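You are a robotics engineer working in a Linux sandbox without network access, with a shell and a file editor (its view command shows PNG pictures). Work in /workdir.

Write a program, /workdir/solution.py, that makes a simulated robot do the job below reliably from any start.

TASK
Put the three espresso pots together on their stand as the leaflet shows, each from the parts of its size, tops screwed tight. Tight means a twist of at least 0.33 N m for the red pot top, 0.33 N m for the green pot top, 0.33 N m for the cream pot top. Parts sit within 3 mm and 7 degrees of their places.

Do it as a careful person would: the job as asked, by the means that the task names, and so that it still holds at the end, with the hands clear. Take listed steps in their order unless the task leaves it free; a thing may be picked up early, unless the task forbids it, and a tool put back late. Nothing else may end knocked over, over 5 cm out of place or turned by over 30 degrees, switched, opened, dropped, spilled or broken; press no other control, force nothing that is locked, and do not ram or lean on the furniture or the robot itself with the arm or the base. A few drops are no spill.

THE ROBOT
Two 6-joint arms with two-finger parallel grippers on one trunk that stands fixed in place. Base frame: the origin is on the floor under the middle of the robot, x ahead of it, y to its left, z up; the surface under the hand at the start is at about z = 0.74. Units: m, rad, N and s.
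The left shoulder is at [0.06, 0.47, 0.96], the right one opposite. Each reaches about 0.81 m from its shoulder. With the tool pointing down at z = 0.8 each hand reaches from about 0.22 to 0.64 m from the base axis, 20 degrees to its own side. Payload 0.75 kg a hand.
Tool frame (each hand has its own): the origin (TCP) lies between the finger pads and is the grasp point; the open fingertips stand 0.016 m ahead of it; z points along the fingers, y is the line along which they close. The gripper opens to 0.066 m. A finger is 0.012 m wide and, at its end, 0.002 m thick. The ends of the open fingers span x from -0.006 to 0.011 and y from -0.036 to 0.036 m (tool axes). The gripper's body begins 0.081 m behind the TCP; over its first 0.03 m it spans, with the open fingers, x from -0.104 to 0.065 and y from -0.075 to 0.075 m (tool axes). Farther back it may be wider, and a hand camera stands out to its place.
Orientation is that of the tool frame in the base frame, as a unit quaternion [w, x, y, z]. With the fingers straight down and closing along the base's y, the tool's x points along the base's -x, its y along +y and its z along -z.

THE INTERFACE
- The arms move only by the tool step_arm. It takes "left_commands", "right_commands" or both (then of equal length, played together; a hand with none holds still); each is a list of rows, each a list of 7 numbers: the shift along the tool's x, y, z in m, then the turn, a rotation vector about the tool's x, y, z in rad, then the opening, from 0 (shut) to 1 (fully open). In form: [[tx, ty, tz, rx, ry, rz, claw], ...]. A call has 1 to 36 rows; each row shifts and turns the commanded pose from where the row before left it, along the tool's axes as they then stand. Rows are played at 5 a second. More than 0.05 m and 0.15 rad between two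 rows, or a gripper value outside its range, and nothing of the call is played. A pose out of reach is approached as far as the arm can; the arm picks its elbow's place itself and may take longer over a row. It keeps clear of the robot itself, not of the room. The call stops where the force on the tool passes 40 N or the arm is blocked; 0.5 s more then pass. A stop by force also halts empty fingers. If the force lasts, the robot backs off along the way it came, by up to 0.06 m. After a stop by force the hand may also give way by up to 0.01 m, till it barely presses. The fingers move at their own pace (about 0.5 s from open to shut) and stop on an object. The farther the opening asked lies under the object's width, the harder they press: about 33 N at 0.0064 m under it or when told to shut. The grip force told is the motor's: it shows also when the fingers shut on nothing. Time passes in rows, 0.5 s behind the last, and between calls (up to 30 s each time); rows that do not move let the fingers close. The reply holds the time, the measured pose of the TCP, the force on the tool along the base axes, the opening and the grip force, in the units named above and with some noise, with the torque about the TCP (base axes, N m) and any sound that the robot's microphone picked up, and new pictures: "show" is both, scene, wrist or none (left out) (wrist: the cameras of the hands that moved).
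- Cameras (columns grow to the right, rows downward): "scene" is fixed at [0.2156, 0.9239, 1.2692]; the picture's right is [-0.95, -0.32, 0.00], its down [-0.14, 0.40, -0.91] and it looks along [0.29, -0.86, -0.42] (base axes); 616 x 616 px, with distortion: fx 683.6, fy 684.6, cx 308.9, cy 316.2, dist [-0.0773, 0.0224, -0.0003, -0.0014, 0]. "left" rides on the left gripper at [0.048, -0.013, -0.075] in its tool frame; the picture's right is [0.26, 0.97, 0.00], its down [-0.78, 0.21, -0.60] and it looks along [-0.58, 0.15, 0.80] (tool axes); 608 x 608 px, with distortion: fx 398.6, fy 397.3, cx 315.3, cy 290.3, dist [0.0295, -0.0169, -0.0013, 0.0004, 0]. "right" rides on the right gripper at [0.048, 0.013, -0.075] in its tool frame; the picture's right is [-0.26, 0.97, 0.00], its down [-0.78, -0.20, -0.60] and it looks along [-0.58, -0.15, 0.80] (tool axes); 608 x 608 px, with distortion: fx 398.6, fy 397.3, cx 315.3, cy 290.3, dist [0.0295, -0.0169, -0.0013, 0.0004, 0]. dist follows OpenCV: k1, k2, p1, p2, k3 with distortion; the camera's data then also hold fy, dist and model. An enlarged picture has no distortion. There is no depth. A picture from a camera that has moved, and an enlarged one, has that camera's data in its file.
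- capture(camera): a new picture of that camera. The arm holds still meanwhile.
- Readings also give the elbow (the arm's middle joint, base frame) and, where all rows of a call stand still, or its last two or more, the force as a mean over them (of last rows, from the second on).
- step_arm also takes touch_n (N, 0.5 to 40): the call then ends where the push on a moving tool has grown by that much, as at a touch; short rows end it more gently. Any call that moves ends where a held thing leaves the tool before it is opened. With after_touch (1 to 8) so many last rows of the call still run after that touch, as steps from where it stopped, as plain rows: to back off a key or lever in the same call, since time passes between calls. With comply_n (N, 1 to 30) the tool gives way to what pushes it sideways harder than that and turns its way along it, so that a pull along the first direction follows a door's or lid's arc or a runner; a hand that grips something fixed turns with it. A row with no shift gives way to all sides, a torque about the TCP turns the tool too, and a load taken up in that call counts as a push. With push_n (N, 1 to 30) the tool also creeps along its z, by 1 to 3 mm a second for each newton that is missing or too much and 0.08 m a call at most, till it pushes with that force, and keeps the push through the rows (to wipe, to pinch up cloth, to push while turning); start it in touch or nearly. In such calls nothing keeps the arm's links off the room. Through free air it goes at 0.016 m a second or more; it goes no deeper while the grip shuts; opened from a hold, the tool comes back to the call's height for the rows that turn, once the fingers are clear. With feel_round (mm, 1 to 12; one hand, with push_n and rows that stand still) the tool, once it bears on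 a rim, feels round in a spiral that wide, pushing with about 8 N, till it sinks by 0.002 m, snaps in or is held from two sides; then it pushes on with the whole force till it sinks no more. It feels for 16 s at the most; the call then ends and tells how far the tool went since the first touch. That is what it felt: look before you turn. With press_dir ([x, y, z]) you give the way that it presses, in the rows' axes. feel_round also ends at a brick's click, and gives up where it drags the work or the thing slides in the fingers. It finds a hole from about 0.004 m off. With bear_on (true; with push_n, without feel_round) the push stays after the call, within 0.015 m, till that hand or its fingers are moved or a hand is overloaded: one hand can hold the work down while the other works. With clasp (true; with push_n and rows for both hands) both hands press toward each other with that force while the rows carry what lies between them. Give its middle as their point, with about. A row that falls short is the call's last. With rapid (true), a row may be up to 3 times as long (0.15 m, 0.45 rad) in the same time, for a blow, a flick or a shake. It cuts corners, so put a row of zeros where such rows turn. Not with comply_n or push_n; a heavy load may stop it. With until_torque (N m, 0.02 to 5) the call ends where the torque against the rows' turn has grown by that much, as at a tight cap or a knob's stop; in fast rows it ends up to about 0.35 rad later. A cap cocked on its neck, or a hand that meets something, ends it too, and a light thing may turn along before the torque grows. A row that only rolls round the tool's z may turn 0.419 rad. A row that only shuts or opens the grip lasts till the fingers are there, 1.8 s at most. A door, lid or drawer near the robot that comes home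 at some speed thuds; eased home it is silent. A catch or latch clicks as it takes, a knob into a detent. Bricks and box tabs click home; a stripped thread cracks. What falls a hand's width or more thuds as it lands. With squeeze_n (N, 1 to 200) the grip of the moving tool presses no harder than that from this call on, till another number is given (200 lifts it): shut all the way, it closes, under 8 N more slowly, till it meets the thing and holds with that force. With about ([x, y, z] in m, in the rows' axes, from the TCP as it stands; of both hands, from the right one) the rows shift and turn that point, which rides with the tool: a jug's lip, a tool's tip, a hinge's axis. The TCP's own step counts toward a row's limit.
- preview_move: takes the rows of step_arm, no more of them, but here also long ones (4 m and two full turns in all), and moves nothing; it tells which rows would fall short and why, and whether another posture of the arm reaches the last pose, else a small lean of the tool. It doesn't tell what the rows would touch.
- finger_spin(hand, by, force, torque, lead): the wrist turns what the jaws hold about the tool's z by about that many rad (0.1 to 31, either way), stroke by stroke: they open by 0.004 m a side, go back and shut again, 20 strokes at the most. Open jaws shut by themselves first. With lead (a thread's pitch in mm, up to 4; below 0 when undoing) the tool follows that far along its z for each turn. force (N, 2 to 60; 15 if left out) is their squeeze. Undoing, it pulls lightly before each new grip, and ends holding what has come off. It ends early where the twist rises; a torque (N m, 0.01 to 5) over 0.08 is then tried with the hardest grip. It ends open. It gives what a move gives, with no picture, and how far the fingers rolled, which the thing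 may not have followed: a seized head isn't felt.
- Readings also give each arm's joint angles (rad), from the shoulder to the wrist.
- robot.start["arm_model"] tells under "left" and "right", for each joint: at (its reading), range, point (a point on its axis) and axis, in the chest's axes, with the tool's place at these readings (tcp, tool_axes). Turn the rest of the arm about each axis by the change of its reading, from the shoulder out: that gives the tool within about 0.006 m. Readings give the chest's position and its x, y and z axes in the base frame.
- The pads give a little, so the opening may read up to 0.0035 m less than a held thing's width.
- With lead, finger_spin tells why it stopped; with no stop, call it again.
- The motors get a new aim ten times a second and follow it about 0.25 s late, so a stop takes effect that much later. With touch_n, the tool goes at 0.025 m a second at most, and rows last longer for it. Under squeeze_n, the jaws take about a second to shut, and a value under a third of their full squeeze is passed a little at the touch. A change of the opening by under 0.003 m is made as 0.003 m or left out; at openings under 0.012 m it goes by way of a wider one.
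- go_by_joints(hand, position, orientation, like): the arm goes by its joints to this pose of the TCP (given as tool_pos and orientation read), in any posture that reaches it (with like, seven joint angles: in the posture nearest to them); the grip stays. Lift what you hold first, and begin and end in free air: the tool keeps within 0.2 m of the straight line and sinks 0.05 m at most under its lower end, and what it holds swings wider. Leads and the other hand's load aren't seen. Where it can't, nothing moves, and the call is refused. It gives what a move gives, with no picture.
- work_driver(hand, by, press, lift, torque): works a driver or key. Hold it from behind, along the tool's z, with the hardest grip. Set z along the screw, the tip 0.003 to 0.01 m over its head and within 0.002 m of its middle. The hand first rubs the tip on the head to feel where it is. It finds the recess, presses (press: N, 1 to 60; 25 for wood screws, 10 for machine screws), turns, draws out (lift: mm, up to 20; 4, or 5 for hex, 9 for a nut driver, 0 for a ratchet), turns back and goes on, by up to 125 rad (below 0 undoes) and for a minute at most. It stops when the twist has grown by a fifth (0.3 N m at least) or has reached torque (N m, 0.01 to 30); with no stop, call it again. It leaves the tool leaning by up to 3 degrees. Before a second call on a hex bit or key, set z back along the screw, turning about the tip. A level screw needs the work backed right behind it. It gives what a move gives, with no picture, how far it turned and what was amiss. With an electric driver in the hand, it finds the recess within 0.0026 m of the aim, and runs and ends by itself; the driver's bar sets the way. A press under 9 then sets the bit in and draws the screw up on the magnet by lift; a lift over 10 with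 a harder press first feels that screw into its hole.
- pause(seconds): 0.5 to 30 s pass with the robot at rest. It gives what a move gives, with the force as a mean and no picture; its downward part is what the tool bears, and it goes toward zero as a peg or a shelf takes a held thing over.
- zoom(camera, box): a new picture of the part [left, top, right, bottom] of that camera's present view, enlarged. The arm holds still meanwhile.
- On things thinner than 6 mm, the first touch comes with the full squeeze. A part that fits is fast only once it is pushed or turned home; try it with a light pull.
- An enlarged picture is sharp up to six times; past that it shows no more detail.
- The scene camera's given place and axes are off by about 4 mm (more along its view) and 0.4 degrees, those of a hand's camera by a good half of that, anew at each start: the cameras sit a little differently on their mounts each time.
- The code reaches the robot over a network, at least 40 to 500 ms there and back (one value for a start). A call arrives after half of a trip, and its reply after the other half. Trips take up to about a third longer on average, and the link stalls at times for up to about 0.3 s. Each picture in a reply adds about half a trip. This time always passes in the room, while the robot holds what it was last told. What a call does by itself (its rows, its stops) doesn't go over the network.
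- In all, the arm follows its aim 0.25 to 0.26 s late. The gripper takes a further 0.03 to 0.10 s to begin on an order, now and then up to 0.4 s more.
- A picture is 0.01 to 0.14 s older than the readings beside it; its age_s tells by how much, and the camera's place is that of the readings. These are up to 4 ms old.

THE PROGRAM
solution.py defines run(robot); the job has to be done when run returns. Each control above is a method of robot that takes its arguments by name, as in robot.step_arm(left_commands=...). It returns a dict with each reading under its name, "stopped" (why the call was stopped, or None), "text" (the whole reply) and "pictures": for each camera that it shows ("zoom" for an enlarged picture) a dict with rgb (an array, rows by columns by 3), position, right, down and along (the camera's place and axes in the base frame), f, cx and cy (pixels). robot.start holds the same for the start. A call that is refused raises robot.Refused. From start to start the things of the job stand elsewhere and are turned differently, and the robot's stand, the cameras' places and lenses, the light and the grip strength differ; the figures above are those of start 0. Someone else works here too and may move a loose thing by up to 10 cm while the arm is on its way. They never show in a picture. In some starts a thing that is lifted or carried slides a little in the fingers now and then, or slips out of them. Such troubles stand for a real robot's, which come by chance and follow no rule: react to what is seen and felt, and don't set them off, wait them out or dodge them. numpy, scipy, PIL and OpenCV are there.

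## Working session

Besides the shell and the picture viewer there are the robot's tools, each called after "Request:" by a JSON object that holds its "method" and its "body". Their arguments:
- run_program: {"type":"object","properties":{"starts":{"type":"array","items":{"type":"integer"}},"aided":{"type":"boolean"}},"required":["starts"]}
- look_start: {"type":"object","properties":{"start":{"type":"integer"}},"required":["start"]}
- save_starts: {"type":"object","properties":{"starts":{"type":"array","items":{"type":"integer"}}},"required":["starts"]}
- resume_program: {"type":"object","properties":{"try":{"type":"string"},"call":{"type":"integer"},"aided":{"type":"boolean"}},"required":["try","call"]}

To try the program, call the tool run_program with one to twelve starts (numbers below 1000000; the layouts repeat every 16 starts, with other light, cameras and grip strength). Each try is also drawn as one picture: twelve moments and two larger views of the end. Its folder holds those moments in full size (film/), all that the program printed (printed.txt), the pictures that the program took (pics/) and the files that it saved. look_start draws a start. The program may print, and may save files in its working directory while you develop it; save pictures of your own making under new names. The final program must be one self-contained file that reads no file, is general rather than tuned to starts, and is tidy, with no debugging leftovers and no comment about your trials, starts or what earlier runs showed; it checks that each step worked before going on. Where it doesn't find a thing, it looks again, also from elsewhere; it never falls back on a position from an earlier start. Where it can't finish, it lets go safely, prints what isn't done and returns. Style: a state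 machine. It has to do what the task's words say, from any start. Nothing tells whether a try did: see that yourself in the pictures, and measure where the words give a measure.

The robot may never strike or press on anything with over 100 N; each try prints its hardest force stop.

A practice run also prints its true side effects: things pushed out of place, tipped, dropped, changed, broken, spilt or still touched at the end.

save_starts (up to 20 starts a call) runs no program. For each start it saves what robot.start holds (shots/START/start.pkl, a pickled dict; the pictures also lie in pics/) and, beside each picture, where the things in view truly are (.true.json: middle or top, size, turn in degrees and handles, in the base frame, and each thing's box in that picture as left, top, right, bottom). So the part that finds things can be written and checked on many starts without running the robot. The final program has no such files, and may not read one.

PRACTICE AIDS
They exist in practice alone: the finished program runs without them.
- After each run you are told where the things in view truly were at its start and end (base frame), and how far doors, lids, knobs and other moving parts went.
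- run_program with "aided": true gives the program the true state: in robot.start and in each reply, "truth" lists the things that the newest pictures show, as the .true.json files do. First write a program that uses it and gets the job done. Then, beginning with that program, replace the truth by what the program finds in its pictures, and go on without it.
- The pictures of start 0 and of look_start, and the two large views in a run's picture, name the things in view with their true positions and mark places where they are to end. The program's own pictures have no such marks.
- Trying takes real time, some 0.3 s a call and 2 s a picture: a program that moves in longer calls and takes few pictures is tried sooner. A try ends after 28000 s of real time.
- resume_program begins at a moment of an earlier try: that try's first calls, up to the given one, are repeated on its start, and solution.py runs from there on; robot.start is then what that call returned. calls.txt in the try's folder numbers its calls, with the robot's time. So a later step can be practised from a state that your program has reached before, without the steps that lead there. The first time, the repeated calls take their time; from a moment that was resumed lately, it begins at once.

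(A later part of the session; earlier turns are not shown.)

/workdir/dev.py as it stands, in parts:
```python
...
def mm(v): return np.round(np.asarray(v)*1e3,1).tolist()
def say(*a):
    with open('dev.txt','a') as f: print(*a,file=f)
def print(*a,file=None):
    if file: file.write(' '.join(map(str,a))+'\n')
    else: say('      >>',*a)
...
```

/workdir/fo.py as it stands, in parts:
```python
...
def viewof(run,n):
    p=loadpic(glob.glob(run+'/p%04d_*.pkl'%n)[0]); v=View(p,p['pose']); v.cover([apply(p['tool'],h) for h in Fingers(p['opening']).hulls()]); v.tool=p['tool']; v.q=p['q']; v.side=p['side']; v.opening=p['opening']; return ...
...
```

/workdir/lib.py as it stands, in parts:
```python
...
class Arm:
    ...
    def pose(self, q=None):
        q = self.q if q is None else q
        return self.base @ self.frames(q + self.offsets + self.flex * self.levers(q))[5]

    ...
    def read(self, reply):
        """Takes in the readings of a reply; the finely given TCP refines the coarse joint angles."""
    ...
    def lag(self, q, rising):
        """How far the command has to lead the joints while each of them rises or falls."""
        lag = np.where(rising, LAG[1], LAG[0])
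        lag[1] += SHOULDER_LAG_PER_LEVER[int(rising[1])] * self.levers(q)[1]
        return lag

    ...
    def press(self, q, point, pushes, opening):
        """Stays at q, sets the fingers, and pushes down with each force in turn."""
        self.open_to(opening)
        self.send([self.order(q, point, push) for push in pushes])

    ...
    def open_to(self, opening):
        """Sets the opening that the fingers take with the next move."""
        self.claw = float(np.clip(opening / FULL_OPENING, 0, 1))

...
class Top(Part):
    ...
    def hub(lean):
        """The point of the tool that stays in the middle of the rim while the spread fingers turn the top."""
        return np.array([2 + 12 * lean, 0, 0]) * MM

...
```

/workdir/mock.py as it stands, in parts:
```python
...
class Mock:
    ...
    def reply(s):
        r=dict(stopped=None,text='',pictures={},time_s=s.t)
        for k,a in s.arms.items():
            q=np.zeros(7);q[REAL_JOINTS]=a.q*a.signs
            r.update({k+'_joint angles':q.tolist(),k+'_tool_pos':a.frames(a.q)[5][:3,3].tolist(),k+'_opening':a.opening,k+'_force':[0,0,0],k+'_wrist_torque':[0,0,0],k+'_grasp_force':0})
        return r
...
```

```bash
cd /workdir; cat dev.py; cat ck.py; cat ed.py; cat th.py; cat build.sh
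```

```text
import json as _json, pickle as _pickle, time as _time, traceback as _tb
np.set_printoptions(precision=4, suppress=True, linewidth=200)
SZ={'small':0,'medium':1,'large':2,'red':0,'green':1,'cream':2}
class Rec:
    """dev wrapper: logs calls and saves pictures under the call number"""
    def __init__(s, robot, n=0):
        s.robot=robot; s.n=n; s.start=robot.start; s.Refused=robot.Refused; s.log=open('log.jsonl','w'); s.truth={}
        s.note(robot.start)
    def note(s,r):
        for t in r.get('truth',[]) or []:
            w=t['name'].split()
            s.truth[(w[-1],SZ.get(w[0]))]=dict(t,n=s.n)
    def __getattr__(s,name):
        def call(**kw):
            s.n+=1
            r=getattr(s.robot,name)(**kw); s.note(r)
            d={k:v for k,v in r.items() if k not in('pictures','text','chest axes','chest position')}
            d.update(n=s.n,call=name,kw={k:(len(v) if 'commands' in k else v) for k,v in kw.items()})
            extra=[l for l in r.get('text','').split('\n') if l and not l.startswith(('left','right','chest','time'))]
            if name not in('capture','zoom') and extra: d['text']=extra
            s.log.write(_json.dumps(d,default=str)+'\n'); s.log.flush()
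            return r
        return call
def dump(name,obj): _pickle.dump(obj,open(name+'.pkl','wb'))
def savepic(robot,pic,name,**extra):
    d=dict(pic,**extra); d['rgb']=cv2.imencode('.png',pic['rgb'][...,::-1],[cv2.IMWRITE_PNG_COMPRESSION,1])[1].tobytes()
    dump('p%04d_%s'%(robot.n,name),d)
def mm(v): return np.round(np.asarray(v)*1e3,1).tolist()
def say(*a):
    with open('dev.txt','a') as f: print(*a,file=f)
def print(*a,file=None):
    if file: file.write(' '.join(map(str,a))+'\n')
    else: say('      >>',*a)
_send=Arm.send
def _logged(self,aims,**o):
    q0=self.q.copy()
    try: return _send(self,aims,**o)
    finally:
        with open('lag.jsonl','a') as f: f.write(_json.dumps([self.robot.n,self.side,len(aims),q0.tolist(),self.q.tolist(),self.aim.tolist(),0,self.rising.tolist(),self.opening])+'\n')
Arm.send=_logged
_view_of=Hand.view_of
def _saved(self,p):
    v=_view_of(self,p); v.n=self.robot.n
    if p is not self.lens: savepic(self.robot,p,self.side,side=self.side,q=self.q,opening=self.opening,pose=v.pose,tool=self.pose())
    return v
Hand.view_of=_saved
class _P(_pickle.Pickler):
    def persistent_id(s,o):
        if isinstance(o,Rec): return 'robot'
        if isinstance(o,type) and globals().get(o.__name__) is o: return 'cls:'+o.__name__ if o.__module__==Job.__module__ or o in(Transfer,Strokes) else None
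        if isinstance(o,np.ndarray) and o.shape==(608,608,3): return 'blank'
def checkpoint(robot,state,name=''):
    _P(open('ck%04d%s.pkl'%(robot.n,name),'wb')).dump((robot.n,robot.truth,state))
def restore(robot,path):
    class U(_pickle.Unpickler):
        def persistent_load(s,i): return robot if i=='robot' else np.zeros((608,608,3),np.uint8) if i=='blank' else globals()[i[4:]]
    robot.n,robot.truth,state=U(open('/workdir/runs/'+path,'rb')).load(); return state
def scenezoom(robot,at,r,name='scene'):
    p=robot.scene; v=View(p,camera_pose(p)); half=int(np.clip(r*v.scale(np.array(at)),51,300)); c,w=np.clip(v.project(np.array(at)),half,v.size-half).astype(int).tolist()
    Z_=robot.zoom(camera='scene',box=[c-half,w-half,c+half,w+half])['pictures']['zoom']
    cv2.imwrite('z%04d_%s.png'%(robot.n,name),Z_['rgb'][...,::-1])
_inch=Arm.inch
def _inch2(self,step,point,scale):
    a=apply(self.pose(),point); q=self.aim.copy(); _inch(self,step,point,scale)
    with open('inch.txt','a') as f: print(self.robot.n,'want',mm(step[:3]),'got',mm(apply(self.pose(),point)-a),'dq',mm(self.aim-q),self.reply[self.side+'_force'],file=f)
Arm.inch=_inch2
_settle=Arm.settle
def _settle2(self,pose,point=(0,0,0),**k):
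    n=self.robot.n; ok=_settle(self,pose,point,**k)
    if k.get('tries')==10: say('      settled',n,self.robot.n,ok,mm(-self.miss(pose,point)[:3]))
    elif not ok and k.get('tries')!=2: say('      unsettled',n,self.robot.n,mm(self.miss(pose,point)))
    return ok
Arm.settle=_settle2
_sink=Arm.sink
def _sink2(self,pose,point,**k):
    n=self.robot.n; left=_sink(self,pose,point,**k); say('      sink',n,self.robot.n,mm(-self.miss(pose,point)[:3]),'q',np.round(self.q,2)); return left
Arm.sink=_sink2
def _fitlog(name):
    f0=globals()[name]
    def f(part,view,*a):
        before=part.pose.copy(); fit=f0(part,view,*a); nm=getattr(part,'name','ring')
        if nm=='ring' and not isinstance(part.shape,Ring): return fit
        say('     ',name,getattr(view,'n',0),nm,'n%d sup %.2f'%(fit.count,fit.support),mm(between(before,fit.pose)[:3]),'tilt %.1f'%(tilt_of(fit.pose)/DEG))
        with open('fits.pkl','ab') as o: _pickle.dump((getattr(view,'n',0),name,nm,before,fit.pose,fit.support,[(x.local) for x in fit.outlines]),o)
        return fit
    globals()[name]=f
for _n in('examined','held_fit','seat_fit','placed_fit'): _fitlog(_n)
def _true_offset(robot,job,part):
    T=robot.truth; k=(type(part).__name__.lower(),part.size)
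    if k not in T: return ''
    t=T[k]; seat=job.room.seat_of(part)
    if part.RESTS_ON:
        u=T.get((part.RESTS_ON.__name__.lower(),part.size))
        if u is None: return ''
        ref=np.array(u['centre'])+[0,0,seat.shape.height/2+part.level]
    else:
        u=T['stand',None]; ref=apply(shift(*u['centre'][:2],TABLE)@turn(Z,u['yaw']*DEG),Stand.SEATS[part.size])
    return 'TRUE %s tilt %s yaw %s (%d)'%(mm(np.array(t['centre'])-[0,0,part.shape.height/2]-ref),t.get('tilt'),t.get('yaw'),t['n']-robot.n)
RESUME=None; STOP_AT=None; HOOK=None; FZ=[]
_follow=Arm.follow
def _follow2(self,*a,**k):
    _follow(self,*a,**k)
    if k.get('push'): Job.fz=round(self.reply[self.side+'_force'][2])
Arm.follow=_follow2; Job.fz=0
def run(robot):
    robot=Rec(robot); robot.scene=robot.start['pictures'].get('scene')
    job=restore(robot,RESUME) if RESUME else Job(robot)
    if HOOK and HOOK(job): return
    last=None
    while job.state:
        state,t0=job.state,_time.process_time()
        if state!='stroke' or last!='stroke': checkpoint(robot,job,'_'+state)
        if STOP_AT and STOP_AT(job): break
        if state in('approach','enter'):
            w=job.way; say(robot.n,'==',state,job.part.name,*(('%s cost %.2f final %s pitch %.2f'%(w.hand.side,w.cost,w.final,np.arccos(-w.grasp[2,2])),'at',mm(job.part.pose[:3,3])) if state=='approach' else ()))
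        elif state not in('choose','stroke'): say(robot.n,' ',state)
        try: job.step()
        except Exception: _tb.print_exc(); say(_tb.format_exc()); break
        last=state; dt=_time.process_time()-t0
        if dt>8: say('      cpu %.0f s'%dt)
        if job.state in('recover','locate'): say('      !!',job.state,job.hand.reply.get('stopped'),'open',mm(job.hand.opening))
        if state=='take' and job.hand.load: say('      open',mm(job.hand.opening),'of',mm(job.part.width))
        if state=='enter': say('      way',job.way.hand.side,np.round([job.way.cost,job.way.lean,job.way.half],2),'span',mm(job.span),'of',mm(job.part.span),'q',np.round(job.hand.q,2))
        if state=='stroke': FZ.append(job.fz)
        if state=='stroke' and job.state!='stroke': say('      fz',FZ); FZ.clear()
        if state=='stroke' and job.state!='stroke': say('      twists',job.part.twists,'turned %.1f'%job.part.turned)
        if state in('verify','leave') and job.part.pose is not None: say('      offset',mm((job.part.pose-job.room.place_of(job.part))[:3,3]),job.state,job.part.placed,job.part.tight,_true_offset(robot,job,job.part))
        if state=='survey': say('      missing',[p.name for p in job.room.parts.values() if p.pose is None],'bare',len(job.room.bare))
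    checkpoint(robot,job,'_end')
from fo import *
class U(pickle.Unpickler):
    def persistent_load(s,i): return None if i=='robot' else np.zeros((608,608,3),np.uint8) if i=='blank' else globals()[i[4:]]
    def find_class(s,m,n): return globals()[n] if n in globals() and not m.startswith('numpy') else super().find_class(m,n)
def loadck(run,pat,k=0):
    return U(open(sorted(glob.glob(run+'/ck'+pat+'.pkl'))[k],'rb')).load()
def picnums(run): return sorted(int(p.split('/p')[-1][:4]) for p in glob.glob(run+'/p[0-9][0-9][0-9][0-9]_*.pkl'))
def surveyviews(run,count=20):
    n=loadck(run,'*_survey')[0]
    return [viewof(run,k) for k in picnums(run) if k>n][:count]
def mm(v): return np.round(np.asarray(v)*1e3,1).tolist()
def sub(path,*pairs):
    s=open('/workdir/'+path).read()
    for a,b in zip(pairs[::2],pairs[1::2]):
        assert s.count(a)==1,(s.count(a),a)
        s=s.replace(a,b)
    open('/workdir/'+path,'w').write(s)
def swap(path,start,end,new):
    s=open('/workdir/'+path).read(); assert s.count(start)==1,(s.count(start),start)
    i=s.index(start); j=s.index(end,i+1) if end else len(s)
    open('/workdir/'+path,'w').write(s[:i]+new+s[j:])
"""th.py RUN name-part... : history of true poses (only changes)"""
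import sys,json,glob,numpy as np
run=glob.glob('runs/%s'%sys.argv[1])[0]; last={}
lo=int(sys.argv[2]); hi=int(sys.argv[3])
for l in open(run+'/log.jsonl'):
    d=json.loads(l)
    for t in d.get('truth') or []:
        nm=t['name']
        if not any(a in nm for a in sys.argv[4:]): continue
        if 'centre' not in t: continue
        c=np.array(t['centre']); k=np.r_[c*1e3,t.get('tilt',0) or 0]
        if nm not in last or np.abs(k-last[nm][0]).max()>1.6:
            if lo<=d['n']<=hi: print(d['n'],nm,np.round(c*1e3).astype(int).tolist(),'tilt',t.get('tilt'),'yaw',t.get('yaw'),'(last seen %s)'%(last[nm][1] if nm in last else '-'))
            last[nm]=[k,d['n']]
        last[nm][1]=d['n']
#!/bin/bash
# build.sh [extra files]: solution.py = src/* + extras
cd /workdir; cat src/*.py "$@" > solution.py; cat src/*.py > lib.py; python3 -m py_compile solution.py
```

View /workdir/runs/044_start35/z0761_scene.png

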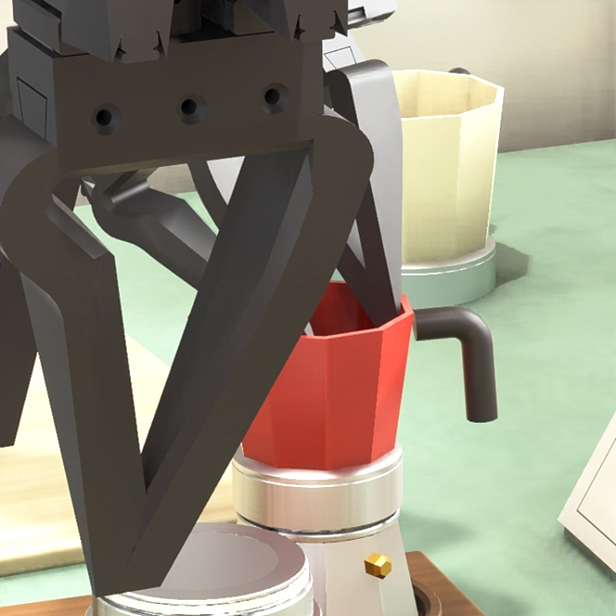

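```bash
cd /workdir; sed -n 75,100p src/50_hand.py; ls runs/044_start35/pics | tail; cat fo.py | head -50; grep -n "enter\|way\|twists\|fz" runs/043_start35/dev.txt | tail -20; python3 - <<'E'
import json
for l in open('runs/043_start35/log.jsonl'):
    d=json.loads(l)
    if 725<=d['n']<=762: print(d['n'],d['call'],d['kw'],d['left_opening'],d['left_grasp_force'],d['left_force'],d['left_wrist_torque'],d['left_tool_pos'],d.get('text',''))
E
```

```text
        """Notes where the stand was relative to the camera, and how sure that is."""
        axes = np.kron(np.eye(2), view.pose[:3, :3])
        doubt = np.linalg.inv(fit.information + np.eye(6)) + np.diag([0.4 * MM] * 3 + [0.0015] * 3) ** 2
        weight = np.linalg.cholesky(np.linalg.inv(axes.T @ doubt @ axes)).T
        view.hand.sightings.append((view.joints, inverse(view.pose) @ fit.pose, weight))

    def adopt(self, values):
        self.values = values
        self.stand = nudged(self.first, np.array([values[0], values[1], 0, 0, 0, values[2] * 4]) * 0.03)
        for hand, mount, own in zip(self.hands, self.mounts, values[3:].reshape(-1, 4, 6) * self.SPREAD):
            hand.offsets, hand.flex = own[0], own[1] + self.USUAL_FLEX
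            hand.base = nudged(shift(*hand.shoulder), own[2]) @ shift(*-hand.shoulder)
            hand.mount = nudged(np.eye(4), own[3]) @ mount

    def misses(self, values):
        self.adopt(values)
        found = [values]
        for hand in self.hands:
            if hand.sightings:
                joints, seen, weights = map(np.array, zip(*hand.sightings))
                expected = inverse(hand.pose(joints) @ hand.mount) @ self.stand
                twist = Rotation.from_matrix(seen[:, :3, :3] @ np.swapaxes(expected[:, :3, :3], 1, 2)).as_rotvec()
                found.append((weights @ np.c_[seen[:, :3, 3] - expected[:, :3, 3], twist][..., None]).ravel())
        return np.concatenate(found)

    def solve(self):
820_zoom.json
820_zoom.png
821_left.json
821_left.png
"""fo.py RUN n n n ... : pictures with the logged fits drawn in"""
from dv import *
def fits(run):
    out=[]
    with open(run+'/fits.pkl','rb') as f:
        while True:
            try: out.append(pickle.load(f))
            except EOFError: return out
def viewof(run,n):
    p=loadpic(glob.glob(run+'/p%04d_*.pkl'%n)[0]); v=View(p,p['pose']); v.cover([apply(p['tool'],h) for h in Fingers(p['opening']).hulls()]); v.tool=p['tool']; v.q=p['q']; v.side=p['side']; v.opening=p['opening']; return v
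def runof(a): return glob.glob('runs/%s*'%a)[0] if not os.path.isdir('runs/'+a) else 'runs/'+a
def overlay(run,n,F):
    v=viewof(run,n); im=v.rgb.copy()
    for (m,kind,nm,before,pose,sup,loc) in F:
        if m==n and len(loc[0]):
            for u in v.project(apply(pose,loc[0])): cv2.circle(im,(int(u[0]*16),int(u[1]*16)),22,(255,0,255) if kind=='seat_fit' else (0,90,255),-1,cv2.LINE_AA,4)
    return im
if __name__=='__main__':
    ims=[];lab=[]
    for a in sys.argv[1:]:
        if '_' in a: run=runof(a); F=fits(run); continue
        ims.append(overlay(run,int(a),F)); lab.append(run[5:]+' '+a)
    n=len(ims); c=2 if n<=2 else 3 if n<=6 else 4 if n<=12 else 5
    sheet(ims,c,min(608,1500//c),labels=lab)
269:645 == enter small top
271:      way left [0.39 0.7  0.42] span 39.5 of 36.1 q [-0.77  0.76  1.19  0.53  0.63 -0.89]
273:      fz [17, 16, 16, 16, 17, 16, 18, 16, 17, 17, 17, 17, 22, 22, 22, 22, 19, 20]
274:      twists [0.22, 0.22, 0.22, 0.18, 0.22, 0.25, 0.21, 0.22, 0.23, 0.2, 0.23, 0.18, 0.26, 0.24, 0.2, 0.19, 0.28, 0.51] turned 14.3
276:779 == enter small top
279:      way left [0.4  0.65 0.42] span 39.5 of 36.1 q [-0.83  0.62  1.31  0.46  0.72 -0.89]
312:1063 == enter medium top
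316:      way left [0.08 0.2  0.9 ] span 44.1 of 44.1 q [-0.88  0.64  1.22  0.13  1.18 -1.03]
317:      fz [12, 11, 11, 11, 12, 12, 17, 19, 19]
318:      twists [0.1, 0.1, 0.11, 0.14, 0.12, 0.08, 0.17, 0.72, 0.66] turned 16.2
725 step_arm {'left_commands': 18} 0.0393 0.0 [-14.9, 8.2, 16.9] [0.18, -0.42, 0.23] [0.5597, 0.0618, 0.871] 
726 step_arm {'left_commands': 2} 0.0359 0.0 [-14.4, 9.1, 3.8] [0.03, 0.04, -0.03] [0.5614, 0.0602, 0.8697] 
727 step_arm {'left_commands': 2} 0.0209 0.1 [-14.3, 8.1, 1.5] [-0.12, -0.2, 0.22] [0.5621, 0.061, 0.8677] 
728 step_arm {'left_commands': 12} 0.0209 0.1 [-13.2, 13.7, 0.9] [-0.28, -0.14, -0.12] [0.5619, 0.0684, 0.8621] 
729 step_arm {'left_commands': 1} 0.0209 0.1 [-8.4, 9.0, 2.2] [0.19, 0.22, 0.2] [0.5618, 0.0676, 0.8621] 
730 step_arm {'left_commands': 4} 0.0357 0.1 [4.0, -4.6, 11.4] [0.25, 0.28, 0.16] [0.5619, 0.0652, 0.8637] 
731 step_arm {'left_commands': 2} 0.0368 0.2 [-7.3, 6.5, 15.6] [-0.26, -0.04, -0.22] [0.5614, 0.0655, 0.8637] 
732 step_arm {'left_commands': 18} 0.0398 0.0 [-9.6, 6.1, 16.8] [0.19, -0.29, 0.18] [0.5592, 0.062, 0.8706] 
733 step_arm {'left_commands': 2} 0.0363 0.1 [-10.6, 8.9, 4.7] [0.03, 0.21, -0.17] [0.5605, 0.0606, 0.8695] 
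734 step_arm {'left_commands': 2} 0.0209 0.1 [-4.8, 3.0, 2.9] [0.14, 0.09, -0.1] [0.5604, 0.0596, 0.869] 
735 step_arm {'left_commands': 12} 0.0209 0.0 [-12.0, 13.2, 1.2] [-0.26, -0.13, -0.11] [0.5611, 0.0674, 0.8618] 
736 step_arm {'left_commands': 1} 0.0209 0.2 [-11.6, 12.7, 2.2] [-0.01, 0.12, 0.02] [0.5613, 0.0672, 0.8621] 
737 step_arm {'left_commands': 4} 0.0359 0.1 [6.2, -7.7, 10.8] [0.03, 0.03, -0.07] [0.563, 0.065, 0.8639] 
738 step_arm {'left_commands': 2} 0.0377 0.1 [4.7, -6.8, 21.4] [-0.24, -0.13, -0.26] [0.5613, 0.0661, 0.8641] 
739 step_arm {'left_commands': 18} 0.0393 0.1 [-12.2, 7.9, 22.1] [0.02, -0.44, 0.26] [0.5584, 0.0623, 0.8699] 
740 step_arm {'left_commands': 2} 0.0359 0.1 [-13.3, 8.9, 4.0] [0.11, 0.06, -0.12] [0.5605, 0.0608, 0.8693] 
741 step_arm {'left_commands': 2} 0.0205 0.0 [-10.7, 6.8, 2.0] [0.12, 0.05, -0.14] [0.5604, 0.0609, 0.8664] 
742 step_arm {'left_commands': 12} 0.0205 0.0 [-13.2, 13.5, 0.4] [-0.27, -0.09, -0.12] [0.561, 0.069, 0.8612] 
743 step_arm {'left_commands': 1} 0.0205 0.0 [-11.5, 13.0, 1.6] [0.15, 0.19, 0.15] [0.562, 0.067, 0.8623] 
744 step_arm {'left_commands': 4} 0.0357 0.0 [-5.9, 5.1, 12.0] [0.03, -0.08, -0.06] [0.562, 0.0648, 0.8633] 
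745 step_arm {'left_commands': 2} 0.0368 0.0 [5.0, -7.4, 22.0] [0.24, 0.13, -0.01] [0.5607, 0.0651, 0.8631] 
746 step_arm {'left_commands': 18} 0.0391 0.0 [-9.3, 5.9, 21.5] [0.07, -0.38, 0.24] [0.5585, 0.0624, 0.8694] 
747 step_arm {'left_commands': 2} 0.0357 0.0 [-15.5, 10.2, 2.3] [0.03, -0.05, -0.01] [0.5596, 0.0614, 0.8686] 
748 step_arm {'left_commands': 2} 0.0207 0.1 [-5.3, 3.6, 2.9] [0.19, 0.17, -0.2] [0.5597, 0.0613, 0.8684] 
749 step_arm {'left_commands': 12} 0.0207 0.1 [-9.4, 10.8, 2.2] [-0.19, -0.01, -0.05] [0.5617, 0.0678, 0.8609] 
750 step_arm {'left_commands': 4} 0.0334 0.0 [0.1, -1.7, 12.5] [0.04, -0.03, -0.14] [0.5614, 0.0659, 0.8616] 
751 step_arm {'left_commands': 2} 0.0361 0.0 [6.9, -8.6, 23.3] [-0.14, 0.13, -0.07] [0.5597, 0.0661, 0.8623] 
752 step_arm {'left_commands': 18} 0.0384 0.1 [-13.8, 7.6, 21.9] [0.22, -0.38, 0.2] [0.5582, 0.0626, 0.8688] 
753 step_arm {'left_commands': 2} 0.0368 0.1 [-3.1, 2.9, 5.9] [0.23, 0.11, -0.19] [0.5615, 0.0613, 0.8691] 
754 step_arm {'left_commands': 2} 0.0209 0.0 [-5.9, 4.3, 2.6] [0.11, 0.01, -0.05] [0.5604, 0.0613, 0.8685] 
755 step_arm {'left_commands': 12} 0.0209 0.1 [-5.9, 6.5, 2.1] [-0.02, 0.08, 0.03] [0.5619, 0.0676, 0.8608] 
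756 step_arm {'left_commands': 4} 0.0347 0.0 [-0.8, -0.7, 10.2] [0.04, 0.03, -0.02] [0.5614, 0.0661, 0.8619] 
757 step_arm {'left_commands': 2} 0.0382 0.1 [8.2, -9.2, 23.8] [-0.06, 0.32, -0.05] [0.5609, 0.0666, 0.8628] 
758 step_arm {'left_commands': 18} 0.0384 0.1 [-11.3, 6.3, 21.5] [0.36, -0.33, 0.19] [0.5585, 0.0618, 0.8682] 
759 step_arm {'left_commands': 2} 0.0382 2.5 [-17.1, 10.9, 5.3] [0.45, 0.01, 0.13] [0.5593, 0.0617, 0.8685] 
760 step_arm {'left_commands': 2} 0.038 32.0 [-11.2, 8.1, 5.0] [0.23, 0.34, -0.02] [0.5596, 0.0615, 0.8686] 
761 step_arm {'left_commands': 12} 0.0377 31.8 [-12.8, 11.1, 3.1] [-0.24, -0.08, -0.16] [0.5616, 0.0666, 0.8636] 
762 step_arm {'left_commands': 1} 0.0377 31.6 [-11.4, 12.2, 4.1] [-0.17, -0.02, -0.15] [0.562, 0.0664, 0.8634] 
```

```bash
cd /workdir; python3 - <<'E'
from fo import *
v=viewof('runs/044_start35',762)
im=v.rgb.copy()
cv2.imwrite('v/a.png',cv2.resize(im[100:500,100:500,::-1],None,fx=2.5,fy=2.5,interpolation=cv2.INTER_CUBIC))
E
sed -n 1,30p src/50_hand.py | head -0; grep -n "class Hand" -A22 src/50_hand.py
```

```text
5:class Hand(Arm):
6-    """An arm that looks with its camera."""
7-
8-    def __init__(self, robot, side):
9-        super().__init__(robot, side)
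10-        self.lens = robot.start["pictures"][side]
11-        self.sightings, self.parked = [], False
12-        self.load, self.load_pose = None, None
13-
14-    def look(self, at=None, radius=None):
15-        """A new view; enlarged to this radius round a point, if one is given."""
16-        camera = self.pose() @ self.mount
17-        if at is None:
18-            picture = self.robot.capture(camera=self.side)["pictures"][self.side]
19-        else:
20-            whole = View(self.lens, camera)
21-            half = int(np.clip(radius * whole.scale(at), 60, whole.size.min() // 2))
22-            column, row = np.clip(whole.project(at), half, whole.size - half).astype(int).tolist()
23-            box = [column - half, row - half, column + half, row + half]
24-            picture = self.robot.zoom(camera=self.side, box=box)["pictures"]["zoom"]
25-        return self.view_of(picture)
26-
27-    def view_of(self, picture):
```

View /workdir/v/a.png

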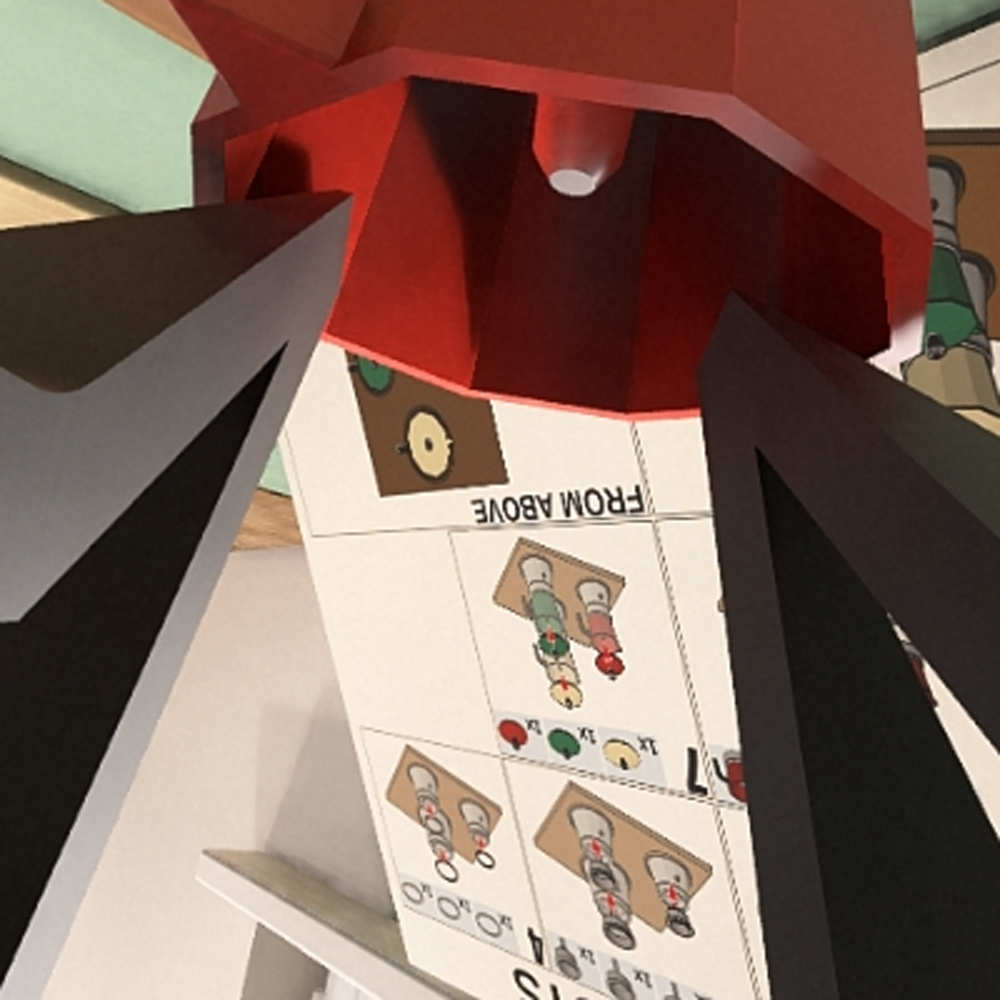

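```bash
cd /workdir; cat > e_hook.py <<'E'

RESUME='043_start35/ck0652_stroke.pkl'
def HOOK(job):
    robot,hand,top=job.robot,job.hand,job.part
    G={g[0]:g for g in map(_json.loads,open('/workdir/runs/043_start35/lag.jsonl'))}
    robot.n=760; hand.aim=np.array(G[760][5]); hand.rising=np.array(G[760][7]); hand.read(robot.start); hand.open_to(0.0205)
    def st(t): say(t,'t',hand.reply['time_s'],'open',mm(hand.opening),hand.reply['left_grasp_force'],hand.reply['left_force'],mm(hand.pose()[:3,3]))
    st('start'); hub=top.hub(job.way.lean); q=hand.q.copy()
    for k in range(2):
        hand.read(robot.pause(seconds=10)); st('pause')
    for push in (10,20,28,0,20,28,0):
        if hand.opening<0.03: break
        try: hand.press(q,hub,(push/2,push,push,push,push,push),0.02)
        except Trouble as t: say(t)
        st('push %d'%push)
    for k in range(4):
        if hand.opening<0.03: break
        hand.read(robot.pause(seconds=30)); st('pause')
    return True
E
./build.sh dev.py e_hook.py
python3 - <<'E'
import json,glob,re
for l in open('runs/043_start35/log.jsonl'):
    d=json.loads(l)
    if 762<=d['n']<=800 and 'left_opening' in d: print(d['n'],d['time_s'],d['call'],d['kw'].get('left_commands'),d['left_opening'],d['left_grasp_force'],d['left_force'],d['left_tool_pos'],d.get('text',''))
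E
grep -h -A2 " way " runs/043*/dev.txt runs/04[0-2]*/dev.txt | grep -v "^--" | grep "way\|twists" | cut -c1-200
```

```text
762 1375.1 step_arm 1 0.0377 31.6 [-11.4, 12.2, 4.1] [0.562, 0.0664, 0.8634] 
763 1376.2 step_arm 1 0.0375 31.7 [-12.9, 12.7, 5.7] [0.5622, 0.0661, 0.863] 
764 1378.1 step_arm 4 0.0375 32.8 [4.9, -6.2, 15.3] [0.5629, 0.066, 0.863] 
765 1379.4 step_arm 2 0.038 0.0 [4.2, -3.6, 24.6] [0.5628, 0.0662, 0.8629] 
766 1384.0 step_arm 18 0.038 0.0 [-9.3, 4.3, 19.3] [0.559, 0.0603, 0.8679] 
767 1385.2 step_arm 2 0.0377 32.6 [-12.2, 8.3, 6.1] [0.5596, 0.0601, 0.8681] 
768 1386.8 step_arm 2 0.0375 32.6 [-12.2, 7.2, 6.0] [0.5599, 0.06, 0.8681] 
769 1390.2 step_arm 12 0.0375 32.1 [-11.4, 12.8, 3.8] [0.5623, 0.0657, 0.863] 
770 1391.3 step_arm 1 0.0375 32.1 [-10.7, 11.3, 2.0] [0.5624, 0.0664, 0.8633] 
771 1392.5 step_arm 1 0.0375 31.9 [-5.9, 5.2, 3.9] [0.5624, 0.0664, 0.8632] 
772 1394.4 step_arm 4 0.0375 32.7 [1.3, -3.0, 11.8] [0.5624, 0.0662, 0.8629] 
773 1395.7 step_arm 2 0.038 0.0 [7.5, -6.8, 22.4] [0.562, 0.0667, 0.8629] 
774 1400.2 step_arm 18 0.038 0.0 [-11.4, 6.2, 20.5] [0.5596, 0.0614, 0.8681] 
775 1402.1 step_arm 2 0.0375 32.0 [-7.3, 4.5, 0.5] [0.5611, 0.0598, 0.8686] ['stopped in row 2 (left hand): the held thing left the tool; the commanded pose is now the measured one']
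776 1404.0 pause None 0.0375 31.2 [-5.1, 2.9, -0.3] [0.561, 0.0599, 0.8687] 
777 1405.1 go_by_joints None 0.0375 32.1 [-5.8, 2.0, -2.4] [0.561, 0.0602, 0.8686] 
778 1406.2 step_arm 1 0.0375 32.2 [-4.7, 2.4, -0.5] [0.5605, 0.0603, 0.8688] 
779 1408.0 step_arm 4 0.0375 31.5 [-0.5, -1.6, -9.4] [0.5596, 0.0616, 0.8963] 
780 1411.4 step_arm 12 0.0375 31.1 [0.1, 1.4, 2.0] [0.5103, 0.0657, 0.9028] 
782 1415.4 step_arm 9 0.038 0.0 [-19.1, 18.7, -9.3] [0.4222, 0.0716, 0.971] 
784 1417.9 step_arm 5 0.038 0.1 [-19.9, 13.9, -6.4] [0.4993, 0.1378, 0.967] 
786 1422.0 step_arm 13 0.038 0.1 [9.3, -0.5, 3.5] [0.3022, 0.4655, 1.0309] 
787 1426.1 step_arm None 0.0382 0.1 [8.9, -1.7, 1.9] [0.301, 0.4656, 1.0303] 
789 1438.6 step_arm None 0.0382 0.0 [4.4, -0.8, -1.4] [0.3003, 0.4658, 1.0299] 
791 1441.7 step_arm None 0.0382 0.1 [4.2, -0.5, -0.7] [0.3002, 0.4658, 1.03] 
793 1444.8 step_arm None 0.0384 0.0 [3.9, -1.3, -0.6] [0.3001, 0.4658, 1.0301] 
795 1447.7 step_arm None 0.0384 0.1 [3.3, -0.3, -0.7] [0.3001, 0.4658, 1.0302] 
797 1451.0 step_arm None 0.0384 0.0 [3.9, 0.3, -1.2] [0.3, 0.4658, 1.0303] 
799 1453.5 step_arm None 0.0384 0.1 [3.0, -0.4, -1.6] [0.3, 0.4658, 1.0304] 
      way right [0.07 0.15 0.9 ] span 41.8 of 44.1 q [ 0.67  0.61  1.28  0.16  1.22 -0.98]
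      twists [0.11, 0.09, 0.08, 0.09, 0.12, 0.12, 0.25, 0.54, 0.73] turned 16.2
      way left [0.05 0.   0.9 ] span 35.1 of 36.1 q [-0.76  0.31  1.84  0.06  0.94 -0.96]
      twists [0.27, 0.18, 0.15, 0.16, 0.15, 0.12, 0.25, 0.81, 0.8] turned 16.2
      way left [0.06 0.05 0.9 ] span 41.9 of 44.1 q [-0.96  0.62  1.27  0.09  1.2  -0.98]
      twists [0.07, 0.07, 0.03, 0.06, 0.01, 0.07, 0.09, 0.66, 0.72] turned 16.2
      way left [0.1  0.25 0.77] span 49.9 of 52.1 q [-0.77  0.58  1.3   0.26  1.09 -0.97]
      twists [0.1, 0.07, 0.07, 0.08, 0.15, 0.09, 0.06, 0.11, 0.71, 0.85] turned 15.4
      way left [0.11 0.3  0.65] span 30.4 of 36.1 q [-1.06  0.65  1.3   0.26  1.   -0.87]
      twists [0.1, 0.1, 0.11, 0.15, 0.08, 0.1, 0.11, 0.08, 0.07, 0.26, 0.54, 0.53] turned 15.5
      way right [0.21 0.5  0.42] span 42.6 of 44.1 q [ 0.72  0.69  1.21  0.29  0.82 -0.67]
      twists [0.16, 0.18, 0.14, 0.16, 0.12, 0.04, 0.14, 0.08, 0.09, 0.12, 0.1, 0.09, 0.14, 0.14, 0.19, 0.57, 0.76] turned 14.3
      way left [0.16 0.4  0.49] span 49.0 of 52.1 q [-0.82  0.63  1.24  0.24  0.98 -0.68]
      twists [0.11, 0.11, 0.1, 0.12, 0.13, 0.09, 0.04, 0.06, 0.12, 0.07, 0.09, 0.1, 0.31, 0.7, 0.67] turned 14.6
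      way left [0.39 0.7  0.42] span 39.5 of 36.1 q [-0.77  0.76  1.19  0.53  0.63 -0.89]
      way left [0.4  0.65 0.42] span 39.5 of 36.1 q [-0.83  0.62  1.31  0.46  0.72 -0.89]
      way left [0.08 0.2  0.9 ] span 44.1 of 44.1 q [-0.88  0.64  1.22  0.13  1.18 -1.03]
      twists [0.1, 0.1, 0.11, 0.14, 0.12, 0.08, 0.17, 0.72, 0.66] turned 16.2
      way right [0.2  0.45 0.43] span 40.2 of 44.1 q [ 0.55  0.7   1.19  0.27  0.9  -0.56]
      twists [0.14, 0.13, 0.13, 0.08, 0.15, 0.13, 0.13, 0.12, 0.14, 0.16, 0.13, 0.16, 0.13, 0.11, 0.37, 0.67, 0.73] turned 14.8
      way left [0.05 0.   0.9 ] span 34.3 of 36.1 q [-0.77  0.62  1.33  0.03  1.17 -0.9 ]
      twists [0.11, 0.1, 0.13, 0.08, 0.14, 0.03, 0.05, 0.39, 0.47, 0.5, 0.62] turned 19.8
      way left [0.37 0.65 0.42] span 50.5 of 52.1 q [-0.85  0.72  1.16  0.54  0.7  -0.82]
      twists [0.11, 0.21, 0.13, 0.14, 0.07, 0.18, 0.21, 0.15, 0.17, 0.18, 0.22, 0.16, 0.2, 0.23, 0.28, 0.51, 0.45, 1.03] turned 15.1
      way right [0.57 0.8  0.42] span 42.5 of 36.1 q [ 0.46  0.84  1.09  0.72  0.63 -1.12]
      twists [0.22, 0.28, 0.3, 0.29, 0.33, 0.34, 0.3, 0.31, 0.24, 0.32, 0.28, 0.27, 0.27, 0.03, 0.04, 0.29, 0.3, 0.42, 0.5, 0.51, 0.71, 0.17, 0.19, 0.21, 0.02, 0.14, 0.2, 0.21, 0.08, 0.2, 0.21, 0.22, 
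      way right [0.58 0.8  0.42] span 40.2 of 36.1 q [ 0.46  0.85  1.09  0.73  0.62 -1.13]
      twists [0.22, 0.28, 0.3, 0.29, 0.33, 0.34, 0.3, 0.31, 0.24, 0.32, 0.28, 0.27, 0.27, 0.03, 0.04, 0.29, 0.3, 0.42, 0.5, 0.51, 0.71, 0.17, 0.19, 0.21, 0.02, 0.14, 0.2, 0.21, 0.08, 0.2, 0.21, 0.22, 
      way left [1.31 0.85 0.42] span 49.4 of 44.1 q [-0.79  0.98  0.79  0.65  0.67 -0.97]
      way left [1.3  0.85 0.42] span 47.5 of 44.1 q [-0.79  0.98  0.79  0.6   0.65 -0.92]
      way left [1.36 0.85 0.42] span 47.8 of 44.1 q [-0.79  0.99  0.78  0.61  0.65 -0.94]
      way left [1.38 0.85 0.42] span 48.2 of 44.1 q [-0.8   0.99  0.79  0.69  0.67 -1.02]
      way left [1.37 0.85 0.42] span 44.1 of 44.1 q [-0.79  0.99  0.78  0.63  0.68 -0.96]
      way left [1.35 0.85 0.42] span 47.5 of 44.1 q [-0.8   0.99  0.8   0.66  0.65 -1.  ]
      twists [0.24, 0.07, 0.21, 0.25, 0.25, 0.26, 0.24, 0.25, 0.18, 0.25, 0.24, 0.02, 0.2, 0.24, 0.31, 0.28, 0.47, 0.52, 0.69, 0.59, 0.68] turned 17.6
      way right [0.24 0.5  0.42] span 33.0 of 36.1 q [ 0.83  0.74  1.18  0.25  0.77 -0.59]
      twists [0.13, 0.13, 0.09, 0.05, 0.13, 0.17, 0.15, 0.1, 0.19, 0.17, 0.12, 0.12, 0.16, 0.18, 0.14, 0.43, 0.58, 0.56] turned 15.1
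      way left [0.12 0.4  0.49] span 28.5 of 37.2 q [-1.    0.68  1.28  0.3   0.89 -0.67]
      twists [0.13, 0.14, 0.14, 0.15, 0.17, 0.12, 0.11, 0.1, 0.11, 0.11, 0.14, 0.2, 0.11, 0.49, 0.54] turned 14.6
```

Request:
{"method": "resume_program", "body": {"try": "043_start35", "call": 760, "aided": true}}

```text
start 35: the program ran to its end; ended at 1529 s after 13 calls; force stops 0; side effects: pot small top is still touched; picture: runs/045_start35/film.png
truly, at the start (base frame, m): pot stand middle [0.475, 0.012, 0.749], turned 176.0 degrees; small pot boiler middle [0.402, 0.219, 0.773], turned 91.0 degrees; small coffee basket middle [0.312, -0.188, 0.763], turned 176.0 degrees; small gasket middle [0.408, -0.36, 0.757], turned -90.0 degrees; small filter disc middle [0.328, -0.448, 0.757], turned -90.0 degrees; red pot lid middle [0.286, -0.056, 0.756], turned 70.0 degrees; medium pot boiler middle [0.647, 0.209, 0.769], turned -113.0 degrees; medium coffee basket middle [0.627, -0.371, 0.767], turned 170.0 degrees; medium gasket middle [0.408, -0.448, 0.757], turned -90.0 degrees; medium filter disc middle [0.328, -0.272, 0.757], turned -90.0 degrees; green pot lid middle [0.505, -0.574, 0.756], turned -41.0 degrees; large pot boiler middle [0.296, 0.226, 0.781], turned 36.0 degrees; large coffee basket middle [0.57, -0.448, 0.78], turned -90.0 degrees; large gasket middle [0.408, -0.272, 0.757], turned -90.0 degrees; large filter disc middle [0.328, -0.36, 0.757], turned -90.0 degrees; cream pot lid middle [0.49, -0.36, 0.764], turned -90.0 degrees
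truly, at the end (base frame, m): pot stand middle [0.477, 0.011, 0.749], turned 176.0 degrees; small pot boiler middle [0.554, 0.061, 0.777], turned 16.0 degrees; red pot lid middle [0.286, -0.056, 0.756], turned 70.0 degrees; medium pot boiler middle [0.414, 0.07, 0.781], turned -116.0 degrees; medium gasket middle [0.414, 0.071, 0.813], turned -134.0 degrees; medium filter disc middle [0.415, 0.07, 0.814], turned -162.0 degrees; green pot lid middle [0.505, -0.574, 0.756], turned -41.0 degrees; large pot boiler middle [0.474, -0.043, 0.785], turned -38.0 degrees; large coffee basket middle [0.474, -0.042, 0.791], turned -40.0 degrees; large gasket middle [0.474, -0.042, 0.821], turned -136.0 degrees; large filter disc middle [0.473, -0.043, 0.822], turned -130.0 degrees; cream pot lid middle [0.49, -0.36, 0.764], turned -90.0 degrees; red pot top middle [0.563, 0.058, 0.825], turned -18.0 degrees; green pot top middle [0.435, 0.363, 0.783], turned 91.0 degrees; cream pot top middle [0.745, 0.417, 0.779], turned 43.0 degrees; espresso pot set leaflet middle [0.749, -0.087, 0.873], turned -94.0 degrees
```

```bash
cd /workdir; cat runs/045_start35/dev.txt; python3 - <<'E'
import json,glob,re
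for l in open('runs/043_start35/log.jsonl'):
    d=json.loads(l)
    if 800<=d['n']<=900 and 'left_opening' in d and d['n']%6==0: print(d['n'],d['time_s'],d['call'],d['kw'].get('left_commands'),d['left_opening'],d['left_grasp_force'],d['left_force'],d['left_tool_pos'],d.get('text',''))
E
python3 th.py 043_start35 700 1000 "red pot top" "small pot boiler"
```

```text
start t 1370.7 open 38.0 31.8 [-12.3, 8.6, 5.3] [557.6, 59.5, 865.1]
pause t 1381.4 open 37.7 31.7 [-7.3, 4.5, 4.3] [558.3, 58.6, 865.1]
pause t 1392.1 open 37.5 31.6 [-3.7, 1.9, 4.3] [558.8, 58.1, 864.9]
push 10 t 1394.0 open 37.5 31.5 [-3.7, 0.5, 11.6] [558.4, 58.1, 864.8]
push 20 t 1396.0 open 37.5 31.5 [8.8, -6.4, 18.8] [557.9, 58.3, 864.6]
push 28 t 1397.9 open 37.5 31.6 [4.3, -3.5, 25.4] [557.4, 58.8, 864.4]
push 0 t 1400.1 open 37.5 31.4 [-15.2, 8.6, 2.5] [558.1, 58.3, 864.9]
push 20 t 1402.0 open 37.5 31.0 [12.1, -8.2, 22.1] [558.1, 58.4, 864.5]
push 28 t 1403.9 open 37.5 31.2 [10.8, -8.3, 27.6] [557.9, 58.6, 864.3]
push 0 t 1406.1 open 37.5 30.7 [-2.8, 0.7, 5.3] [558.5, 58.2, 864.8]
pause t 1436.8 open 37.3 30.5 [-3.2, 1.9, 3.9] [559.7, 57.8, 864.6]
pause t 1467.5 open 37.0 29.7 [-0.3, 1.7, 4.1] [560.1, 58.0, 864.6]
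pause t 1498.2 open 37.0 29.4 [-0.6, 0.3, 4.7] [560.2, 57.8, 864.6]
pause t 1529.0 open 37.0 29.4 [-0.3, 0.5, 4.5] [560.3, 57.7, 864.5]
810 1473.5 step_arm 14 0.0384 0.0 [-8.4, 17.2, -11.9] [0.2597, 0.078, 1.0661] 
816 1483.0 step_arm 7 0.0386 0.1 [-16.1, 3.3, -10.1] [0.4455, 0.4033, 1.0664] 
822 1491.8 step_arm 8 0.0386 0.0 [-2.6, 0.5, -9.1] [0.5202, 0.2981, 1.0543] 
828 1500.8 step_arm 8 0.0389 0.0 [-19.1, 10.9, -8.8] [0.5685, 0.2053, 1.0093] 
834 1541.0 step_arm 9 0.0391 0.0 [12.1, 2.8, 2.3] [0.3184, 0.5678, 1.0089] 
840 1549.9 step_arm 6 0.0391 0.0 [-3.8, 1.1, 0.4] [0.5582, 0.2199, 0.9823] 
846 1558.9 step_arm 6 0.0391 0.1 [-14.0, -1.2, 6.5] [0.6472, 0.5705, 0.9633] 
852 1572.3 step_arm 5 0.0393 0.1 [-27.4, -5.2, -9.6] [0.654, 0.5572, 0.9932] ['stops so far: 1']
876 1614.7 step_arm None 0.066 0.3 [6.7, -0.5, 2.5] [0.3014, 0.4652, 1.0293] ['stops so far: 1']
882 1624.4 step_arm None 0.066 0.0 [4.9, -0.2, 0.4] [0.3007, 0.4653, 1.0293] ['stops so far: 1']
888 1633.0 step_arm None 0.066 0.1 [3.2, -0.2, 0.4] [0.3004, 0.4653, 1.0295] ['stops so far: 1']
894 1668.1 step_arm None 0.066 0.1 [1.7, 0.3, -0.2] [0.3, 0.4653, 1.0303] ['stops so far: 1']
900 1677.5 step_arm None 0.066 0.1 [1.0, -0.9, -0.9] [0.2999, 0.4653, 1.0305] ['stops so far: 1']
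733 small pot boiler [553, 59, 777] tilt 1 yaw 29.0 (last seen 732)
752 small pot boiler [551, 60, 777] tilt 0 yaw 21.0 (last seen 751)
756 small pot boiler [553, 61, 777] tilt 1 yaw 18.0 (last seen 755)
758 small pot boiler [551, 62, 777] tilt 1 yaw 17.0 (last seen 757)
761 small pot boiler [553, 61, 777] tilt 1 yaw 41.0 (last seen 760)
766 small pot boiler [551, 61, 777] tilt 0 yaw 38.0 (last seen 765)
769 small pot boiler [553, 60, 777] tilt 0 yaw 86.0 (last seen 768)
774 small pot boiler [551, 62, 777] tilt 0 yaw 50.0 (last seen 773)
779 small pot boiler [551, 62, 805] tilt 1 yaw 50.0 (last seen 778)
780 small pot boiler [497, 62, 817] tilt 3 yaw 98.0 (last seen 779)
782 small pot boiler [363, 98, 910] tilt 43 yaw 82.0 (last seen 781)
784 small pot boiler [441, 157, 904] tilt 41 yaw 88.0 (last seen 783)
786 small pot boiler [240, 469, 969] tilt 41 yaw 108.0 (last seen 785)
810 small pot boiler [200, 116, 1014] tilt 52 yaw 71.0 (last seen 809)
812 small pot boiler [207, 299, 1023] tilt 54 yaw 84.0 (last seen 811)
814 small pot boiler [223, 487, 1024] tilt 54 yaw 113.0 (last seen 813)
816 small pot boiler [371, 407, 1020] tilt 54 yaw 101.0 (last seen 815)
818 small pot boiler [341, 191, 1009] tilt 49 yaw 85.0 (last seen 817)
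820 small pot boiler [409, 120, 956] tilt 32 yaw 89.0 (last seen 819)
822 small pot boiler [456, 307, 994] tilt 43 yaw 98.0 (last seen 821)
824 small pot boiler [478, 508, 1003] tilt 46 yaw 112.0 (last seen 823)
826 small pot boiler [550, 407, 961] tilt 31 yaw 109.0 (last seen 825)
828 small pot boiler [525, 213, 933] tilt 26 yaw 98.0 (last seen 827)
830 small pot boiler [289, 208, 962] tilt 54 yaw 35.0 (last seen 829)
832 small pot boiler [268, 409, 963] tilt 54 yaw 51.0 (last seen 831)
834 small pot boiler [252, 604, 964] tilt 53 yaw 77.0 (last seen 833)
836 small pot boiler [416, 526, 961] tilt 54 yaw 65.0 (last seen 835)
838 small pot boiler [430, 294, 961] tilt 54 yaw 47.0 (last seen 837)
840 small pot boiler [531, 261, 908] tilt 31 yaw 52.0 (last seen 839)
841 small pot boiler [531, 261, 906] tilt 31 yaw 52.0 (last seen 840)
842 small pot boiler [532, 447, 936] tilt 43 yaw 62.0 (last seen 841)
844 small pot boiler [519, 656, 936] tilt 42 yaw 76.0 (last seen 843)
846 small pot boiler [613, 592, 883] tilt 23 yaw 74.0 (last seen 845)
848 small pot boiler [622, 573, 882] tilt 21 yaw 80.0 (last seen 847)
849 small pot boiler [622, 574, 886] tilt 21 yaw 80.0 (last seen 848)
852 small pot boiler [621, 575, 912] tilt 21 yaw 79.0 (last seen 851)
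853 small pot boiler [200, 116, 1014] tilt 51 yaw 71.0 (last seen 852)
855 small pot boiler [208, 299, 1020] tilt 53 yaw 85.0 (last seen 854)
857 small pot boiler [223, 486, 1021] tilt 52 yaw 114.0 (last seen 856)
859 small pot boiler [372, 407, 1019] tilt 52 yaw 102.0 (last seen 858)
861 small pot boiler [341, 191, 1004] tilt 47 yaw 85.0 (last seen 860)
863 small pot boiler [411, 118, 953] tilt 30 yaw 89.0 (last seen 862)
865 small pot boiler [458, 306, 992] tilt 40 yaw 99.0 (last seen 864)
867 small pot boiler [478, 506, 997] tilt 43 yaw 112.0 (last seen 866)
869 small pot boiler [553, 407, 953] tilt 29 yaw 109.0 (last seen 868)
871 small pot boiler [529, 212, 929] tilt 24 yaw 99.0 (last seen 870)
873 small pot boiler [559, 175, 780] tilt 85 yaw 173.0 (last seen 872)
```

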